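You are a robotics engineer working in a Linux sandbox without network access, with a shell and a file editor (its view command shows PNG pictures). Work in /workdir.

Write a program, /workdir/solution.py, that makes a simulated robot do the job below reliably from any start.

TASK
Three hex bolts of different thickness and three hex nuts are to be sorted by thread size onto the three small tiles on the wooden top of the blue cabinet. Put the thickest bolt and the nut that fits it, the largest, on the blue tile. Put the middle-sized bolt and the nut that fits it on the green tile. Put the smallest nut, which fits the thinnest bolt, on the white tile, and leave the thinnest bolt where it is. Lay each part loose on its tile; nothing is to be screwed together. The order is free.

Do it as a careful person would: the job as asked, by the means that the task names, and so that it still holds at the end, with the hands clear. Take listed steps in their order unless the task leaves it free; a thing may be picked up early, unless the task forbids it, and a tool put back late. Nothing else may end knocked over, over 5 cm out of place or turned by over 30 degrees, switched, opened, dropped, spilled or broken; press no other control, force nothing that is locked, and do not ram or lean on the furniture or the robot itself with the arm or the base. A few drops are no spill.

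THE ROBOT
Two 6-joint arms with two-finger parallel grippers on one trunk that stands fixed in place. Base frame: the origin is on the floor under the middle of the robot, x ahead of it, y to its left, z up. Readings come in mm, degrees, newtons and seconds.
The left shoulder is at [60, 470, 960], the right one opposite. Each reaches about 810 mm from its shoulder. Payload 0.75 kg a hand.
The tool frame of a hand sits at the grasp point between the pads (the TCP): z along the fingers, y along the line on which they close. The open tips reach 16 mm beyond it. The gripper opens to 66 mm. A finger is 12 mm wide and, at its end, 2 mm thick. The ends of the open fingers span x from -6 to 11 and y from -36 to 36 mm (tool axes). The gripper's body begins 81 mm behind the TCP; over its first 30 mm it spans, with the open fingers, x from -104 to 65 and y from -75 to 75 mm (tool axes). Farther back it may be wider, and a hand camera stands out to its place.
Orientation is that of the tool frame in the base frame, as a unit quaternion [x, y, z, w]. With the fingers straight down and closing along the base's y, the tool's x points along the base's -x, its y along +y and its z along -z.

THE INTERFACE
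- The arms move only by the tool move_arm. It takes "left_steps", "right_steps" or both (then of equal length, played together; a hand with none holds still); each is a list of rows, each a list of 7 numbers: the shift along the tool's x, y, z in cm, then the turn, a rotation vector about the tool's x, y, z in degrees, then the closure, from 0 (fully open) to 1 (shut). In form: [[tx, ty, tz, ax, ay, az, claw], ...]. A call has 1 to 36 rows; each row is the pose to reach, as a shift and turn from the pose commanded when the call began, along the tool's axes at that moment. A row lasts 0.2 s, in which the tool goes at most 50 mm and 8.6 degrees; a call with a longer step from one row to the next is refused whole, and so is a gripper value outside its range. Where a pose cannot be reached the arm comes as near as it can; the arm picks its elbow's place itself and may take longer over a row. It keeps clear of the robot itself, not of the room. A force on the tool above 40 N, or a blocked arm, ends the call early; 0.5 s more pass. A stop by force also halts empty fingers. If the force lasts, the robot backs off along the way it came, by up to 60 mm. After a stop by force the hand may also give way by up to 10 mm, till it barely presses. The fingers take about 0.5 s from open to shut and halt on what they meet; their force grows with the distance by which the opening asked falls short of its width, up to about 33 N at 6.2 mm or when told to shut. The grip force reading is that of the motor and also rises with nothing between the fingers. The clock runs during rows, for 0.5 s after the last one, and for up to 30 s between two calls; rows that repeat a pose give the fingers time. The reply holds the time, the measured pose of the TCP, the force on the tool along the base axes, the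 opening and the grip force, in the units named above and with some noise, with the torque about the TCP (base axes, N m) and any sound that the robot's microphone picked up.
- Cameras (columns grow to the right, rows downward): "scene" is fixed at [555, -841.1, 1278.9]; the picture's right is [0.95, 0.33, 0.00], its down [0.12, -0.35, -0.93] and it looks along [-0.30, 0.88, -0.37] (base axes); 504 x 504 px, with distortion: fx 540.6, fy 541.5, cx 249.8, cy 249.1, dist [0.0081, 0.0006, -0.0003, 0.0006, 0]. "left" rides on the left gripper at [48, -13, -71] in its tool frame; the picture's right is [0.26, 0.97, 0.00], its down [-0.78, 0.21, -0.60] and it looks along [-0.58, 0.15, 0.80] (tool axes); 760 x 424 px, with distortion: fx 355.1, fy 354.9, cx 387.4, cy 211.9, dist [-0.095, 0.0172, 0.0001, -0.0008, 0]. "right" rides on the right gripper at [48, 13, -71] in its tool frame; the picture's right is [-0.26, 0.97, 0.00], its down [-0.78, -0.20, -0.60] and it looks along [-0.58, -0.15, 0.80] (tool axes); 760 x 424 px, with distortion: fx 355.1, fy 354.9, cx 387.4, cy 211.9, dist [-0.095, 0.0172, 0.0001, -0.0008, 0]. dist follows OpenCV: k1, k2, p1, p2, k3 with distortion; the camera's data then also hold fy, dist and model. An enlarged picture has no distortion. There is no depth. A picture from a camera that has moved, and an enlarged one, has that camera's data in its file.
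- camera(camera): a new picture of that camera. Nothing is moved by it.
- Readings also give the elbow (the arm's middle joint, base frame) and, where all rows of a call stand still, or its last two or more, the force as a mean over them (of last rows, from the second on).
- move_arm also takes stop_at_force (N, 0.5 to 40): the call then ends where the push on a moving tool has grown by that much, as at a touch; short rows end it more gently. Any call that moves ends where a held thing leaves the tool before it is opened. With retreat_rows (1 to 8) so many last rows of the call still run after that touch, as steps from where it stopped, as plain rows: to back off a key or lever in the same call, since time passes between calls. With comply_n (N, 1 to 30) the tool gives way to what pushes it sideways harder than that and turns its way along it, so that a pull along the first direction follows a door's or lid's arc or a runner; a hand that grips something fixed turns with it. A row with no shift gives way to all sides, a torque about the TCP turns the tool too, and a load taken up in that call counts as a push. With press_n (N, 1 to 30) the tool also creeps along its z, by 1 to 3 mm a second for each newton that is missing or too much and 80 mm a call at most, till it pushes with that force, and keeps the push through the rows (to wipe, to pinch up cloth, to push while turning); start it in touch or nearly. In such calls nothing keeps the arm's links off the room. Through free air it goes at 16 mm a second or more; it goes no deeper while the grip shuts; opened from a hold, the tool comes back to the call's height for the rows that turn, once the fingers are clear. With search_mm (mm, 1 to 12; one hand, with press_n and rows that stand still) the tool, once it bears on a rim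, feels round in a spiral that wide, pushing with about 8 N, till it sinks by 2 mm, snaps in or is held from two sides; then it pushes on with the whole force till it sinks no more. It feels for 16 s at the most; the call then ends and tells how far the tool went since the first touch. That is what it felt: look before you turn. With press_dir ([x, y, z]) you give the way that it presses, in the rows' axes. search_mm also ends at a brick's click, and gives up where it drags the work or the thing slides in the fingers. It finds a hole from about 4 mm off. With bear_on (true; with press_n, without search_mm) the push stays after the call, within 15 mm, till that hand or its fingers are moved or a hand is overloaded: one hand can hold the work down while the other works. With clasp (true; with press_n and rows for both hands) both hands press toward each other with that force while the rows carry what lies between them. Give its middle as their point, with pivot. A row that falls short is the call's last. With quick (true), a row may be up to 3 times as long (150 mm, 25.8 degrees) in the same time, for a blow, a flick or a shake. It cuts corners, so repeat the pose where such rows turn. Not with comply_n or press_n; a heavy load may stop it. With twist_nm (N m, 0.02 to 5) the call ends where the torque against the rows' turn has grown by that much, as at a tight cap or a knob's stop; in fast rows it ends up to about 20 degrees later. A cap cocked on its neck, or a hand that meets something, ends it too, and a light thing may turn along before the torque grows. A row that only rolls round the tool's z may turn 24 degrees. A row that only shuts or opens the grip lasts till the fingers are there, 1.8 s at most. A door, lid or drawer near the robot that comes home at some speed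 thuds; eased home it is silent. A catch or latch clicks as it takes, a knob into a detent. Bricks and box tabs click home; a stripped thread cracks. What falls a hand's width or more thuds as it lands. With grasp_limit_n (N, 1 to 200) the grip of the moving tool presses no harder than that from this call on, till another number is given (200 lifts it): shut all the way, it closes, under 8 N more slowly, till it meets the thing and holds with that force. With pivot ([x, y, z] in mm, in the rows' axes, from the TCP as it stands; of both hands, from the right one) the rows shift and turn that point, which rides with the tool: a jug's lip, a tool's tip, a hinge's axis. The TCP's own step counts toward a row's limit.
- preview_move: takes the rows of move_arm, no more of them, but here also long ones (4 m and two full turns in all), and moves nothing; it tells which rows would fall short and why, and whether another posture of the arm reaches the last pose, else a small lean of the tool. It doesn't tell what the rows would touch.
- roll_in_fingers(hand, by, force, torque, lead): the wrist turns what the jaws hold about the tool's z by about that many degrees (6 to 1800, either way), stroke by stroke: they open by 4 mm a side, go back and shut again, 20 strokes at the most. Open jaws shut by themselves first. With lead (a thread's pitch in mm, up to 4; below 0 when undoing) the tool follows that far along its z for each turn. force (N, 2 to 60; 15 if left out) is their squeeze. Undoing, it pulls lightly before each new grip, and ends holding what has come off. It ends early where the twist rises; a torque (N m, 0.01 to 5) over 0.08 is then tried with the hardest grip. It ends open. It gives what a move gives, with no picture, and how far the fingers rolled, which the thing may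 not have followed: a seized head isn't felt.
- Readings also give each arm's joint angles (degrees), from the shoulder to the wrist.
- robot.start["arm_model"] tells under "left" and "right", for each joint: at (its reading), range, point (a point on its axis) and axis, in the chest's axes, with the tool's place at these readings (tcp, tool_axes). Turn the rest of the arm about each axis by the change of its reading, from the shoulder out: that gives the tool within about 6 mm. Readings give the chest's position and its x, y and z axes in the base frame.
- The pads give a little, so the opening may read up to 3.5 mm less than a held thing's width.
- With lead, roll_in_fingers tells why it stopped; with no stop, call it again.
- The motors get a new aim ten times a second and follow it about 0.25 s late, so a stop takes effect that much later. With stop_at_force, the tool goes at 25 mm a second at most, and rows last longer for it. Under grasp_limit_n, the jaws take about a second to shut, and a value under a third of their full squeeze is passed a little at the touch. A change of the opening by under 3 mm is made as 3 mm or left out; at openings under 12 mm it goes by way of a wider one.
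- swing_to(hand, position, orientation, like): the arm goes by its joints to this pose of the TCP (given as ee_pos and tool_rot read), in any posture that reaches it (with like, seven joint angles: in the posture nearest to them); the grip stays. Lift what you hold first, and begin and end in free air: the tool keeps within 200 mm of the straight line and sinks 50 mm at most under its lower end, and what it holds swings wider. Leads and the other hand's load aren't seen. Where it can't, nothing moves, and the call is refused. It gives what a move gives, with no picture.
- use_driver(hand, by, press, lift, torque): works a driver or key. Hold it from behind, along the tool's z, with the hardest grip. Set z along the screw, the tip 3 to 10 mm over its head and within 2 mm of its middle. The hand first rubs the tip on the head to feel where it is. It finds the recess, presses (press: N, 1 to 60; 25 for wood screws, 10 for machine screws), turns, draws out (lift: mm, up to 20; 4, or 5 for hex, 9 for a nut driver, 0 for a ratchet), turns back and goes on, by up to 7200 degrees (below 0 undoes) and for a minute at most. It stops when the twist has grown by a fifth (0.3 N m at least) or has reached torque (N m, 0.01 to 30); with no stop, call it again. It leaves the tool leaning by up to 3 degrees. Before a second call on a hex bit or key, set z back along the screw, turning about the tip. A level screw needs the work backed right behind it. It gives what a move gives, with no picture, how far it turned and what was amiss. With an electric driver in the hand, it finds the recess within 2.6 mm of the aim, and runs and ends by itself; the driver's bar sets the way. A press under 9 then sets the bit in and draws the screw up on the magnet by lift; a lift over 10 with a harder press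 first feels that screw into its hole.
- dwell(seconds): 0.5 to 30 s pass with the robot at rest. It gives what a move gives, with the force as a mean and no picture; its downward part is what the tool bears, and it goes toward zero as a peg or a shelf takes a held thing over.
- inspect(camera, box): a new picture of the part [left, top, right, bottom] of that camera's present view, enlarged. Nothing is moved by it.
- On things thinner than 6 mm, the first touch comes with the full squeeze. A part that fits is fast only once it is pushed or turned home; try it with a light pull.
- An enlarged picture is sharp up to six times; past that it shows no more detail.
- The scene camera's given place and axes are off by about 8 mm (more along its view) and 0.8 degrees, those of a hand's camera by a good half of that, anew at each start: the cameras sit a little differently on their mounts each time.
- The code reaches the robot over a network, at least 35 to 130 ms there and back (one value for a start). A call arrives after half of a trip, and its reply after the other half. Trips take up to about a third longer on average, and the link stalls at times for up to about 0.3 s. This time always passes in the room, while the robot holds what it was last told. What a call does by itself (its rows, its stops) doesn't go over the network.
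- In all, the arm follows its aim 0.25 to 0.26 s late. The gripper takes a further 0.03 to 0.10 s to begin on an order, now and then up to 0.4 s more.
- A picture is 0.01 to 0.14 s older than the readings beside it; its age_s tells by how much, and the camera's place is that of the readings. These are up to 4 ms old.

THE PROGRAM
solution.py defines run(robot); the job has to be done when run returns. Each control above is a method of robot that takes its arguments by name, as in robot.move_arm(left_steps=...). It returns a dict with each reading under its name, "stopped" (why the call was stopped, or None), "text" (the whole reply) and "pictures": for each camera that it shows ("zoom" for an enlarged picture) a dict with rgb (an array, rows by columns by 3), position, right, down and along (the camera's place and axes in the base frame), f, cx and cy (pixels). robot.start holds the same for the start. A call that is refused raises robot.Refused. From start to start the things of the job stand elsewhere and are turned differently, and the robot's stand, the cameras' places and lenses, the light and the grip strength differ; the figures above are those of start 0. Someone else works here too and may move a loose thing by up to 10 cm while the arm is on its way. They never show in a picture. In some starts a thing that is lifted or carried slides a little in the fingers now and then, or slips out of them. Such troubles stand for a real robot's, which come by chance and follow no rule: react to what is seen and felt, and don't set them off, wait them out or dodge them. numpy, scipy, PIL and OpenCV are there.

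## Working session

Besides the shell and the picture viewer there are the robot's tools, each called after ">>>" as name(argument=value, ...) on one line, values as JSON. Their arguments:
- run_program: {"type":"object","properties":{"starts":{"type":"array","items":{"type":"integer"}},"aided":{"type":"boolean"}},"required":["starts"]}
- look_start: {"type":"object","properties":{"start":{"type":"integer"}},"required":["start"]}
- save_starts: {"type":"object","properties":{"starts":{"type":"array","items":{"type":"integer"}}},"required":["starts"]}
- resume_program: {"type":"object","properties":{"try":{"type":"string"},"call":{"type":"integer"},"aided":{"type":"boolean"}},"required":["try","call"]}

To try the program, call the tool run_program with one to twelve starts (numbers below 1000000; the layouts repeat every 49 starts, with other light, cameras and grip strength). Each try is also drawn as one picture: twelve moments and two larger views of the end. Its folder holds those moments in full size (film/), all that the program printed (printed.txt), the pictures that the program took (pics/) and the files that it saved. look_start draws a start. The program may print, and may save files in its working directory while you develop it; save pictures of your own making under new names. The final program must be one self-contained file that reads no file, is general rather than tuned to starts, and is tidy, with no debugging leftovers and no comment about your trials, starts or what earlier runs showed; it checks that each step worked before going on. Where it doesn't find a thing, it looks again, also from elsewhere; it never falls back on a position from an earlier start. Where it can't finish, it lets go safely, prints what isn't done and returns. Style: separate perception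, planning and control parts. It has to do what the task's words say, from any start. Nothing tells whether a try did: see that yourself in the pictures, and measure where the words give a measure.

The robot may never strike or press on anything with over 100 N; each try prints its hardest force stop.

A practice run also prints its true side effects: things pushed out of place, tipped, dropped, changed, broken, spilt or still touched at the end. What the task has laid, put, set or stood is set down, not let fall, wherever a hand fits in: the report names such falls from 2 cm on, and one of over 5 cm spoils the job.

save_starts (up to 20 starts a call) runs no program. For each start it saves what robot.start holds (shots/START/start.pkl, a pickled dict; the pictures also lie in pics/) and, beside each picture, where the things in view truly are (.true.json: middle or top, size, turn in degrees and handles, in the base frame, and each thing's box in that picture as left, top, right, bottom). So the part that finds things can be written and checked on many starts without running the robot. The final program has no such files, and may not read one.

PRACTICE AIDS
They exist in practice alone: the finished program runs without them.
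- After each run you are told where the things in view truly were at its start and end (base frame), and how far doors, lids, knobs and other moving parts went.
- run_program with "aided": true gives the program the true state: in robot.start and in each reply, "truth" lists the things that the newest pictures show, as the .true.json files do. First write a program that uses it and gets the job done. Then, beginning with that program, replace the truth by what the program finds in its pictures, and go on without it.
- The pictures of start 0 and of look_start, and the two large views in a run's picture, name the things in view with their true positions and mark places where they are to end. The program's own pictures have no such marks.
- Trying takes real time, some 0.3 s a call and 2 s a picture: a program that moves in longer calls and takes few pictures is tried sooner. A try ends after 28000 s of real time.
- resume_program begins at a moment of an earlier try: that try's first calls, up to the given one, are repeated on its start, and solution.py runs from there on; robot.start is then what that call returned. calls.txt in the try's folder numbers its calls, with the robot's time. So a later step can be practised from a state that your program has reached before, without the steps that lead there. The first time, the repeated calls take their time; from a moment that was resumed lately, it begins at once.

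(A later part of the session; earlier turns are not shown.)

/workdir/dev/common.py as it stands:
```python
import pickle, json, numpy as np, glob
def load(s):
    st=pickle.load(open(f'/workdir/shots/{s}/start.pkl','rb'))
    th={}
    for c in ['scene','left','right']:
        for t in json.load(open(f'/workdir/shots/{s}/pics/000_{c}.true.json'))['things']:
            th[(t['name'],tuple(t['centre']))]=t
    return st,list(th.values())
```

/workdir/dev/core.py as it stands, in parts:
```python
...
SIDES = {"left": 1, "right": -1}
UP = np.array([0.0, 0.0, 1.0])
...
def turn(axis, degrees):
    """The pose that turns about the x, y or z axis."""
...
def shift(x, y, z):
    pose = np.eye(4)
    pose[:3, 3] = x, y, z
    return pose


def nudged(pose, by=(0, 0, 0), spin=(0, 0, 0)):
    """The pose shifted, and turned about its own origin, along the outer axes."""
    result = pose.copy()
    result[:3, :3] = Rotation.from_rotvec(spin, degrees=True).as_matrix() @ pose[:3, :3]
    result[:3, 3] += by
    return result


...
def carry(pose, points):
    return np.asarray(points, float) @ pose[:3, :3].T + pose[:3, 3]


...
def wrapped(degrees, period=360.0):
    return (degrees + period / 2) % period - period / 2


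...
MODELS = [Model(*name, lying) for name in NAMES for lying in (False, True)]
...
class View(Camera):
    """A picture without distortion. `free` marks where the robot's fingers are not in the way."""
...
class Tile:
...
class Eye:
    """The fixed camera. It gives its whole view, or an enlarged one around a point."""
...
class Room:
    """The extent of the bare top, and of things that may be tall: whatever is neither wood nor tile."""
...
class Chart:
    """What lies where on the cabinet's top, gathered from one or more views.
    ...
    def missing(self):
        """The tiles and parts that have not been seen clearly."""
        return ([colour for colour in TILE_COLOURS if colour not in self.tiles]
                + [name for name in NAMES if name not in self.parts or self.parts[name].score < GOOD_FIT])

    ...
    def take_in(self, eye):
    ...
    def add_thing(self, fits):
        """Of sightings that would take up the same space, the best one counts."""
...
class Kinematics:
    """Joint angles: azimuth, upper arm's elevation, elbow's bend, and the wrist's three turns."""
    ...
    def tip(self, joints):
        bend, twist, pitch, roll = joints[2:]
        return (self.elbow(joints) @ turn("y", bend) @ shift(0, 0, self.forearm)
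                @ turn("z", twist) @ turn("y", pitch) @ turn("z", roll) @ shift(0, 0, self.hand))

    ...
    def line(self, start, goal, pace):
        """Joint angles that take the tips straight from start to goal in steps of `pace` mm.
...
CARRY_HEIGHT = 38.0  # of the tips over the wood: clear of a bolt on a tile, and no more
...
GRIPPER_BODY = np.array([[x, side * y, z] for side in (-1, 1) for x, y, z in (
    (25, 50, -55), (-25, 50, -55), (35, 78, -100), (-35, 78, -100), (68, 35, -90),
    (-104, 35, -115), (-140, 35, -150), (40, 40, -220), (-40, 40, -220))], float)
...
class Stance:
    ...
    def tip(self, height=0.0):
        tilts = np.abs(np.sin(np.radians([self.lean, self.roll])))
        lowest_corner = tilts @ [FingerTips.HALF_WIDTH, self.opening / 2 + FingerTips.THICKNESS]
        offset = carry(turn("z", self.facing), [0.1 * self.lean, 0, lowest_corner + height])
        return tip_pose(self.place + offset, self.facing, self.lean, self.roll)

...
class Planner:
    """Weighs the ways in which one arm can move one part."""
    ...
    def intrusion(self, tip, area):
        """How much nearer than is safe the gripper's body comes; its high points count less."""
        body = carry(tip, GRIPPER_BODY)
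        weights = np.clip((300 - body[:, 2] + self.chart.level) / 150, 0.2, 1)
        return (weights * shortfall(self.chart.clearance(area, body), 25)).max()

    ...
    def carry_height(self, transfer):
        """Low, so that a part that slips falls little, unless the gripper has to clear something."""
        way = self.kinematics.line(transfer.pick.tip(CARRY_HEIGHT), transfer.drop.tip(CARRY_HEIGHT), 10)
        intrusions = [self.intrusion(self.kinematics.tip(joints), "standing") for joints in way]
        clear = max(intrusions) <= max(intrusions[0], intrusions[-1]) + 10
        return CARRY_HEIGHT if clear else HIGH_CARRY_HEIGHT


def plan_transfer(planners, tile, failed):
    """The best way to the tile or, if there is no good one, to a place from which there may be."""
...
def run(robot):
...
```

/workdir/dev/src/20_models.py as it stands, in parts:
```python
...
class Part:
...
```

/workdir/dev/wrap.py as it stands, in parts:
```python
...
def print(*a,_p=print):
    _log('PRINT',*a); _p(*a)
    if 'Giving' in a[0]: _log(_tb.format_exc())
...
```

```bash
cd /workdir/dev && cat > case.py <<'E'
from common import *
import os
U=np.array([np.cos(np.radians(-86)),np.sin(np.radians(-86))]); V=np.array([-U[1],U[0]])
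def case_mid(th):
    off={'tiling case right catch':(139,143),'tiling case lid':(0,0),'tiling case':(22,7),'spray bottle':(-172,304),'tiling case left catch':(157,-112)}
    for n,o in off.items():
        for t in th:
            if t['name']==n: return np.array(t['centre'][:2])+o
def box_dist(mid,p,top=1036):
    p=np.atleast_2d(p); d=p[:,:2]-mid
    q=np.c_[np.abs(d@U)-200,np.abs(d@V)-147,p[:,2]-top]
    return np.linalg.norm(np.maximum(q,0),axis=1)+np.minimum(q.max(axis=1),0)
if __name__=='__main__':
    lay={}
    for s in sorted(map(int,os.listdir('/workdir/shots'))):
        st,th=load(s)
        lay.setdefault(s%49,[]).append((s,st['pictures']['scene']['position'],th))
    for l,v in sorted(lay.items()):
        th=[t for x in v for t in x[2]]; m=case_mid(th)
        if m is None: print(l,'no case'); continue
        ds=sorted({(round(float(box_dist(m,t['centre'])[0])),t['name']) for t in th if 'hex' in t['name'] or t['name']=='wall tile'})
        print(l,m,ds[:3])
    for s,p,th in lay[32]: print(s,p,[(t['centre'],t['yaw']) for t in th if t['name']=='size ten hex bolt'])
E
python3 case.py
```

```text
0 [528. 379.] [(120, 'wall tile'), (130, 'size ten hex bolt'), (263, 'size ten hex nut')]
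1 [478. 555.] [(85, 'size ten hex bolt'), (140, 'wall tile'), (217, 'size ten hex nut')]
2 [578. 474.] [(135, 'wall tile'), (185, 'size ten hex bolt'), (277, 'size ten hex nut')]
3 [578. 505.] [(70, 'size ten hex bolt'), (124, 'wall tile'), (199, 'size ten hex nut')]
4 [436. 555.] [(113, 'wall tile'), (176, 'size ten hex bolt'), (215, 'size ten hex nut')]
5 [528. 428.] [(106, 'wall tile'), (129, 'size ten hex bolt'), (205, 'size ten hex nut')]
6 [528. 558.] [(159, 'size ten hex bolt'), (170, 'wall tile'), (283, 'size ten hex nut')]
7 [528. 726.] [(140, 'wall tile'), (211, 'size ten hex bolt'), (217, 'size ten hex nut')]
8 [528. 686.] [(150, 'wall tile'), (243, 'size ten hex nut'), (249, 'size ten hex bolt')]
9 [528. 438.] [(141, 'wall tile'), (222, 'size ten hex bolt'), (285, 'size ten hex nut')]
10 [528. 462.] [(131, 'wall tile'), (172, 'size ten hex bolt'), (211, 'size ten hex nut')]
11 [528. 602.] [(105, 'wall tile'), (131, 'size ten hex bolt'), (208, 'size ten hex nut')]
12 [544. 505.] [(111, 'wall tile'), (144, 'size ten hex bolt'), (213, 'size ten hex nut')]
13 [528. 605.] [(140, 'size ten hex bolt'), (151, 'wall tile'), (192, 'size ten hex nut')]
14 [531. 505.] [(162, 'wall tile'), (169, 'size ten hex bolt'), (291, 'size ten hex nut')]
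15 [578. 491.] [(158, 'wall tile'), (230, 'size ten hex bolt'), (231, 'size ten hex bolt')]
16 [528. 710.] [(129, 'wall tile'), (184, 'size ten hex bolt'), (226, 'size ten hex nut')]
17 [528. 438.] [(153, 'wall tile'), (172, 'size ten hex bolt'), (240, 'size ten hex nut')]
18 [528. 520.] [(139, 'wall tile'), (143, 'size ten hex bolt'), (278, 'size ten hex nut')]
19 [578. 661.] [(146, 'wall tile'), (177, 'size ten hex bolt'), (248, 'size ten hex nut')]
20 [610. 505.] [(152, 'wall tile'), (191, 'size ten hex bolt'), (236, 'size ten hex nut')]
21 [619. 505.] [(120, 'wall tile'), (143, 'size ten hex bolt'), (184, 'size ten hex nut')]
22 [561. 505.] [(110, 'wall tile'), (135, 'size ten hex bolt'), (226, 'size ten hex nut')]
23 [528. 685.] [(127, 'wall tile'), (177, 'size ten hex bolt'), (235, 'size ten hex nut')]
24 [528. 604.] [(113, 'size ten hex bolt'), (125, 'wall tile'), (198, 'size ten hex nut')]
25 [528. 608.] [(101, 'wall tile'), (169, 'size ten hex bolt'), (198, 'size ten hex nut')]
26 [528. 324.] [(122, 'wall tile'), (144, 'size ten hex bolt'), (268, 'size six hex bolt')]
27 [528. 773.] [(153, 'size ten hex bolt'), (168, 'wall tile'), (271, 'size ten hex nut')]
28 [650. 505.] [(129, 'wall tile'), (220, 'size ten hex bolt'), (236, 'size ten hex nut')]
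29 [528. 354.] [(111, 'wall tile'), (220, 'size ten hex bolt'), (234, 'size ten hex nut')]
30 [516. 555.] [(61, 'size ten hex bolt'), (160, 'wall tile'), (190, 'size ten hex nut')]
31 [528. 704.] [(109, 'wall tile'), (180, 'size ten hex bolt'), (256, 'size ten hex nut')]
32 [434. 555.] [(48, 'size ten hex bolt'), (147, 'wall tile'), (211, 'size ten hex nut')]
33 [528. 640.] [(148, 'wall tile'), (180, 'size ten hex bolt'), (228, 'size ten hex nut')]
34 [528. 506.] [(138, 'wall tile'), (190, 'size ten hex bolt'), (252, 'size ten hex nut')]
35 [528. 740.] [(104, 'wall tile'), (150, 'size ten hex bolt'), (190, 'size ten hex nut')]
36 [640. 555.] [(140, 'wall tile'), (260, 'size ten hex bolt'), (289, 'size ten hex nut')]
37 [528. 526.] [(112, 'wall tile'), (234, 'size ten hex bolt'), (289, 'size ten hex nut')]
38 [528. 711.] [(165, 'wall tile'), (231, 'size ten hex bolt'), (288, 'size ten hex nut')]
39 [578. 449.] [(85, 'wall tile'), (161, 'size ten hex bolt'), (225, 'size ten hex nut')]
40 [528. 643.] [(104, 'size ten hex bolt'), (125, 'wall tile'), (199, 'size ten hex nut')]
41 [528. 368.] [(105, 'wall tile'), (187, 'size ten hex bolt'), (212, 'size ten hex nut')]
42 [541. 555.] [(120, 'size ten hex bolt'), (145, 'wall tile'), (220, 'size ten hex nut')]
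43 [528. 378.] [(139, 'wall tile'), (160, 'size ten hex bolt'), (231, 'size six hex nut')]
32 [ 137.5   60.4 1847.1] [([309.0, 298.0, 896.0], 146.0)]
81 [ 496.9  119.6 1823.9] [([309.0, 298.0, 896.0], 146.0)]
130 [ 532.8  -25.2 1806.6] [([309.0, 298.0, 896.0], 146.0)]
179 [ 486.3   75.2 1828.2] [([309.0, 298.0, 896.0], 146.0)]
228 [-141.6  260.7 2116.9] [([309.0, 298.0, 896.0], 146.0)]
277 [ 621.2 -709.9 1821.2] [([309.0, 298.0, 896.0], 146.0)]
326 [ 459.5  209.3 1823.8] [([309.0, 298.0, 896.0], 146.0)]
375 [ -51.    81.6 1791.7] [([309.0, 298.0, 896.0], 146.0)]
424 [ 148.   -18.3 1843.2] [([309.0, 298.0, 896.0], 146.0)]
4932 [ 561.8   26.7 1801.1] [([309.0, 298.0, 896.0], 146.0)]
9832 [ 699.7  282.3 1701.2] [([309.0, 298.0, 896.0], 146.0)]
14732 [ 494.4  165.3 1820.8] [([309.0, 298.0, 896.0], 146.0)]
19632 [ 577.1 -469.  1557. ] [([309.0, 298.0, 896.0], 146.0)]
24532 [ 532.7  237.8 1796.3] [([309.0, 298.0, 896.0], 146.0)]
29432 [ 560.3  137.9 1801. ] [([309.0, 298.0, 896.0], 146.0)]
49032 [ 101.6  -16.3 2192. ] [([309.0, 298.0, 896.0], 146.0)]
490032 [ 600.  -335.2 1659.8] [([309.0, 298.0, 896.0], 146.0)]
```

```bash
cd /workdir/dev && cat > replay.py <<'E'
"""Rebuild the first chart of recorded runs from their pictures."""
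import sys,glob,json,pickle,os
from PIL import Image
from core import *
from case import *
def pic(f):
    d=json.load(open(f[:-4]+'.json')); d['rgb']=np.array(Image.open(f).convert('RGB')); return d
class Fake:
    def __init__(s,run,start):
        s.start=start
        fs=sorted(glob.glob(run+'/pics/*.png'),key=lambda f:int(os.path.basename(f).split('_')[0]))
        s.fs=[f for f in fs if not os.path.basename(f).startswith('000')]
    def camera(s,camera): return {'pictures':{camera:pic(s.fs.pop(0))}}
    def inspect(s,camera,box): return {'pictures':{'zoom':pic(s.fs.pop(0))}}
def one(run):
    cv2.setNumThreads(1)
    n=int(run.split('start')[1]); st,th=load(n)
    r=Fake(run,st); first=r.fs[0]; c=Chart(None,[]); c.take_in(Eye(r,'scene'))
    print(n,c.missing(),flush=True)
    return n,dict(first=first,centre=c.centre,tiles={k:t.pose for k,t in c.tiles.items()},
                  parts=[(MODELS.index(p.model),p.pose,p.score) for p in c.parts.values()])
if __name__=='__main__':
    from multiprocessing import Pool
    runs=sorted(glob.glob('/workdir/runs/02[234]_*'))
    pickle.dump(dict(Pool(2).map(one,runs,1)),open('charts.pkl','wb'))
E
time python3 replay.py 2>&1 | tr '\n' ';'
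```

```text
10100 [];14700 [];14950 [];15000 [];16 [];15300 [];5301 [];19800 [('bolt', 10)];20 [('bolt', 6)];22 [];21 [];23 ['blue'];24 [];25 [];26 [];27 [];29 [('bolt', 6)];28 [('bolt', 6)];30 [];31 [];32 [];33 [];34 ['blue'];35 [];37 [];38 [];36 [('bolt', 6)];39 [];40 [];41 [];42 [];43 [];
real	7m33.761s
user	14m25.973s
sys	0m4.075s
```

```bash
cd /workdir/dev && cat > plan_eval.py <<'E'
import sys,pickle
from replay import *
np.set_printoptions(suppress=True,precision=0,linewidth=200)
def chart_of(d):
    c=Chart(d['centre'],[]); c.tiles={k:Tile(k,p) for k,p in d['tiles'].items()}
    c.rooms=[Room(View(pic(d['first'])),c.centre,c.tiles.values())]
    for i,p,s in d['parts']: c.add_thing([Part(MODELS[i],p,s)])
    return c
BODY=np.vstack([np.linspace(a,b,8) for a in GRIPPER_BODY for b in GRIPPER_BODY])
def true_clear(tip,mid,off): return box_dist(mid,carry(tip,BODY)+off).min()
def one(item):
    n,d=item; st,th=load(n); c=chart_of(d); mid=case_mid(th+load(n%49)[1]); out=[]
    tt=np.array([t['centre'] for t in th if t['name']=='wall tile'])+[0,0,4]
    if 'blue' not in c.tiles: return out
    off=min((t-c.tiles[k].place for t in tt for k in c.tiles),key=np.linalg.norm)
    tb=[t['centre'] for t in th if t['name']=='size ten hex bolt']
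    if tb and ('bolt',10) in c.parts: off=tb[0]-c.parts['bolt',10].middle
    for name in [('bolt',10),('nut',10)]:
        if name not in c.parts: continue
        pl={s:Planner(s,Kinematics(st,s),c,c.parts[name]) for s in SIDES}
        t=plan_transfer(pl.values(),c.tiles['blue'],[]); p=pl[t.side]
        f=lambda s:f'f{wrapped(s.facing):4.0f} l{s.lean:3d} r{s.roll:3d} o{s.opening:3.0f} c{s.cost:4.1f} intr{p.intrusion(s.tip(),"standing"):3.0f} true{true_clear(s.tip(),mid,off):4.0f}'
        way=[p.kinematics.tip(j) for j in p.kinematics.line(t.pick.tip(CARRY_HEIGHT),t.drop.tip(CARRY_HEIGHT),10)]
        h=p.carry_height(t)
        out.append(f'{n:6d} {name[0][0]} {t.side[0]} | {f(t.pick)} | {f(t.drop)} | h{h:.0f} way{min(true_clear(nudged(w,(h-CARRY_HEIGHT)*UP),mid,off) for w in way):4.0f}')
        # the next part finds this one on the tile
        moved=replace(t.part,pose=shift(*t.drop.place)@turn('z',t.drop.facing))
        c.sightings=[s for s in c.sightings if s[0] is not t.part]; c.add_thing([moved])
    return out
if __name__=='__main__':
    from multiprocessing import Pool
    D=pickle.load(open('charts.pkl','rb'))
    if sys.argv[1:]: D={int(k):D[int(k)] for k in sys.argv[1:]}
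    for o in Pool(2).map(one,sorted(D.items()),1): 
        for l in o: print(l)
E
time python3 plan_eval.py
```

```text
    16 b l | f -95 l-10 r  0 o 30 c 0.6 intr  0 true 122 | f -87 l-10 r  0 o 24 c 2.2 intr  0 true  77 | h38 way  77
    16 n l | f -51 l 10 r  0 o 36 c 0.3 intr  0 true 140 | f   3 l 20 r  0 o 30 c 2.9 intr 10 true  59 | h38 way  59
    20 b l | f -10 l 10 r  0 o 30 c 0.4 intr  0 true 112 | f -62 l 10 r  0 o 24 c 0.4 intr  0 true  41 | h38 way  41
    20 n l | f -73 l 10 r  0 o 36 c 0.6 intr  0 true 147 | f -22 l 20 r  0 o 30 c 0.7 intr  0 true  97 | h38 way  97
    21 b l | f  21 l 30 r  0 o 30 c 2.8 intr  0 true  91 | f -12 l 40 r  0 o 24 c 2.6 intr  1 true  34 | h38 way  34
    21 n l | f -60 l 20 r  0 o 36 c 1.0 intr  0 true  76 | f  21 l 40 r  0 o 30 c 4.0 intr 11 true  19 | h38 way  19
    22 b l | f  19 l 10 r  0 o 30 c 0.8 intr  0 true  49 | f  13 l 10 r  0 o 24 c 1.0 intr  0 true  40 | h38 way  39
    22 n l | f -68 l 10 r  0 o 36 c 0.6 intr  0 true 138 | f -12 l 20 r  0 o 30 c 1.8 intr  0 true   5 | h38 way   5
    24 b l | f -32 l 20 r  0 o 30 c 0.8 intr  0 true  18 | f -69 l 20 r  0 o 24 c 1.3 intr  0 true  48 | h38 way  14
    24 n l | f -16 l 20 r  0 o 36 c 1.1 intr  0 true 117 | f  42 l 30 r  0 o 30 c 0.8 intr  0 true  41 | h38 way  43
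    25 b l | f   9 l  0 r  0 o 30 c 1.1 intr  0 true  79 | f   6 l  0 r  0 o 24 c 0.5 intr  0 true  33 | h38 way  33
    25 n l | f -46 l-10 r  0 o 36 c 0.2 intr  0 true 123 | f -78 l-10 r  0 o 30 c 1.2 intr  1 true  28 | h38 way  28
    26 b r | f  56 l 20 r  0 o 30 c 0.9 intr  0 true  68 | f  59 l 30 r  0 o 24 c 1.0 intr  0 true 112 | h38 way  72
    26 n r | f  77 l 20 r  0 o 36 c 1.1 intr  0 true 191 | f  34 l 40 r  0 o 30 c 0.5 intr  0 true  44 | h38 way  44
    27 b l | f  11 l  0 r  0 o 30 c 0.6 intr  0 true  50 | f -24 l  0 r  0 o 24 c 0.0 intr  0 true  75 | h38 way  54
    27 n l | f   4 l  0 r  0 o 36 c 1.0 intr  0 true 186 | f -26 l  0 r  0 o 30 c 0.3 intr  0 true 106 | h38 way 106
    28 b l | f -56 l 10 r  0 o 30 c 0.2 intr  0 true 127 | f -18 l 10 r  0 o 24 c 1.3 intr  0 true  46 | h38 way  46
    28 n l | f -38 l 10 r  0 o 36 c 0.4 intr  0 true 145 | f   1 l 20 r  0 o 30 c 1.5 intr  0 true  42 | h38 way  42
    29 b r | f  42 l 20 r  0 o 30 c 0.9 intr  0 true 139 | f  50 l 30 r  0 o 24 c 0.2 intr  0 true  81 | h38 way  88
    29 n r | f  17 l 20 r  0 o 36 c 1.2 intr  0 true 159 | f  51 l 40 r  0 o 30 c 2.0 intr  0 true  57 | h38 way  59
    30 b l | f  49 l 20 r  0 o 30 c 4.0 intr  8 true   0 | f  27 l 20 r  0 o 24 c 0.8 intr  0 true 100 | h85 way  36
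    30 n l | f -28 l 10 r  0 o 36 c 0.3 intr  0 true  95 | f -42 l 20 r  0 o 30 c 1.0 intr  0 true  30 | h38 way  32
    31 b l | f  58 l  0 r  0 o 30 c 0.9 intr  0 true  41 | f -27 l  0 r  0 o 24 c 0.0 intr  0 true  40 | h38 way  40
    31 n l | f -18 l-10 r  0 o 36 c 0.3 intr  0 true 178 | f -55 l-10 r  0 o 30 c 1.0 intr  0 true  28 | h38 way  28
    32 b l | f -33 l 10 r 10 o 30 c 6.1 intr 20 true -15 | f  26 l 10 r  0 o 24 c 0.7 intr  0 true  74 | h38 way -11
    32 n l | f -59 l  0 r  0 o 36 c 0.0 intr  0 true 133 | f -43 l  0 r  0 o 30 c 1.2 intr  0 true  40 | h38 way  40
    33 b l | f  -2 l  0 r  0 o 30 c 0.1 intr  0 true 102 | f -83 l  0 r  0 o 24 c 0.4 intr  0 true  88 | h38 way  86
    33 n l | f -62 l-10 r  0 o 36 c 0.3 intr  0 true 165 | f -77 l-10 r  0 o 30 c 1.2 intr  0 true  46 | h38 way  46
    35 b l | f -57 l 10 r  0 o 30 c 0.5 intr  0 true  58 | f  24 l 10 r  0 o 24 c 0.2 intr  0 true  37 | h38 way  37
    35 n l | f  -6 l-10 r  0 o 36 c 0.3 intr  0 true 109 | f -92 l-10 r  0 o 30 c 3.0 intr  1 true  32 | h38 way  32
    36 b l | f-137 l 10 r  0 o 30 c 1.4 intr  0 true 177 | f -58 l 10 r  0 o 24 c 1.7 intr  1 true  33 | h38 way  33
    36 n l | f -70 l 10 r  0 o 36 c 0.3 intr  0 true 199 | f -33 l 20 r  0 o 30 c 2.0 intr  0 true  86 | h38 way  86
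    37 b l | f -24 l  0 r  0 o 30 c 0.1 intr  0 true 156 | f -63 l  0 r  0 o 24 c 0.2 intr  0 true  42 | h38 way  42
    37 n l | f -69 l 10 r  0 o 36 c 0.2 intr  0 true 195 | f -81 l 10 r  0 o 30 c 3.4 intr  0 true  77 | h38 way  77
    38 b l | f-107 l  0 r  0 o 30 c 0.6 intr  0 true 163 | f -19 l  0 r  0 o 24 c 0.0 intr  0 true  80 | h38 way  80
    38 n l | f -36 l  0 r  0 o 36 c 0.0 intr  0 true 203 | f -19 l  0 r  0 o 30 c 2.6 intr  0 true  62 | h38 way  62
    39 b l | f -84 l 20 r  0 o 30 c 1.1 intr  0 true  53 | f  -4 l 20 r  0 o 24 c 4.1 intr 15 true   6 | h38 way   6
    39 n l | f -77 l 20 r  0 o 36 c 1.1 intr  0 true 122 | f  -1 l 30 r  0 o 30 c 3.7 intr 11 true  17 | h38 way  17
    40 b l | f-143 l  0 r  0 o 30 c 1.7 intr  0 true  29 | f -78 l  0 r  0 o 24 c 0.7 intr  0 true  44 | h85 way  33
    40 n l | f -45 l 10 r  0 o 36 c 0.3 intr  0 true 109 | f -68 l 10 r  0 o 30 c 1.7 intr  0 true  82 | h38 way  82
    41 b l | f -10 l 20 r  0 o 30 c 1.4 intr  0 true 109 | f -11 l 30 r  0 o 24 c 2.0 intr  6 true  23 | h38 way  23
    41 n l | f -82 l 30 r  0 o 36 c 3.3 intr  0 true  72 | f  16 l 30 r  0 o 30 c 1.9 intr  0 true  22 | h38 way  22
    42 b l | f -24 l  0 r  0 o 30 c 0.0 intr  0 true  41 | f  -4 l  0 r  0 o 24 c 0.2 intr  0 true  67 | h38 way  40
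    42 n l | f -26 l 10 r  0 o 36 c 0.4 intr  0 true 142 | f -74 l 10 r  0 o 30 c 0.5 intr  0 true  54 | h38 way  54
    43 b l | f -23 l 20 r  0 o 30 c 1.1 intr  0 true  90 | f -33 l 20 r  0 o 24 c 1.3 intr  0 true  36 | h38 way  33
    43 n l | f -49 l 20 r  0 o 36 c 1.0 intr  0 true 161 | f -29 l 30 r  0 o 30 c 1.3 intr  1 true  32 | h38 way  33
  5301 b l | f-139 l 10 r 10 o 30 c 2.7 intr  0 true 120 | f -71 l 10 r  0 o 24 c 0.3 intr  0 true  35 | h38 way  35
  5301 n l | f -42 l 20 r  0 o 36 c 1.1 intr  0 true 188 | f -59 l 20 r  0 o 30 c 1.2 intr  0 true  66 | h38 way  71
 10100 b l | f-127 l  0 r  0 o 30 c 0.8 intr  0 true  91 | f  40 l  0 r  0 o 24 c 1.1 intr  0 true  73 | h38 way  76
 10100 n l | f -55 l 10 r  0 o 36 c 0.2 intr  0 true 190 | f -43 l 10 r  0 o 30 c 0.1 intr  0 true  47 | h38 way  47
 14700 b l | f -55 l 20 r  0 o 30 c 0.8 intr  0 true  44 | f -95 l 20 r  0 o 24 c 1.3 intr  0 true  33 | h38 way  22
 14700 n r | f  55 l 20 r  0 o 36 c 1.0 intr  0 true 184 | f  54 l 40 r  0 o 30 c 1.6 intr  0 true  69 | h38 way  72
 14950 b l | f-105 l 10 r  0 o 30 c 0.6 intr  0 true  43 | f   2 l 10 r  0 o 24 c 1.1 intr  1 true  27 | h38 way  18
 14950 n l | f -38 l 10 r  0 o 36 c 0.3 intr  0 true 123 | f   5 l 20 r  0 o 30 c 1.8 intr  0 true  37 | h38 way  37
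 15000 b l | f-127 l  0 r  0 o 30 c 0.8 intr  0 true  91 | f  39 l  0 r  0 o 24 c 0.8 intr  0 true  79 | h38 way  78
 15000 n l | f -55 l 10 r  0 o 36 c 0.2 intr  0 true 189 | f -44 l 10 r  0 o 30 c 0.2 intr  0 true  52 | h38 way  52
 15300 b l | f -10 l 10 r  0 o 30 c 0.5 intr  0 true  65 | f  -2 l 10 r  0 o 24 c 0.8 intr  1 true  35 | h38 way  35
 15300 n l | f -52 l 10 r  0 o 36 c 0.2 intr  0 true 126 | f   1 l 20 r  0 o 30 c 2.0 intr  2 true  28 | h38 way  28
 19800 n l | f -38 l  0 r  0 o 36 c 0.0 intr  0 true 130 | f -39 l  0 r  0 o 30 c 0.0 intr  0 true  40 | h38 way  40
real	0m22.747s
user	0m42.668s
sys	0m0.273s
```

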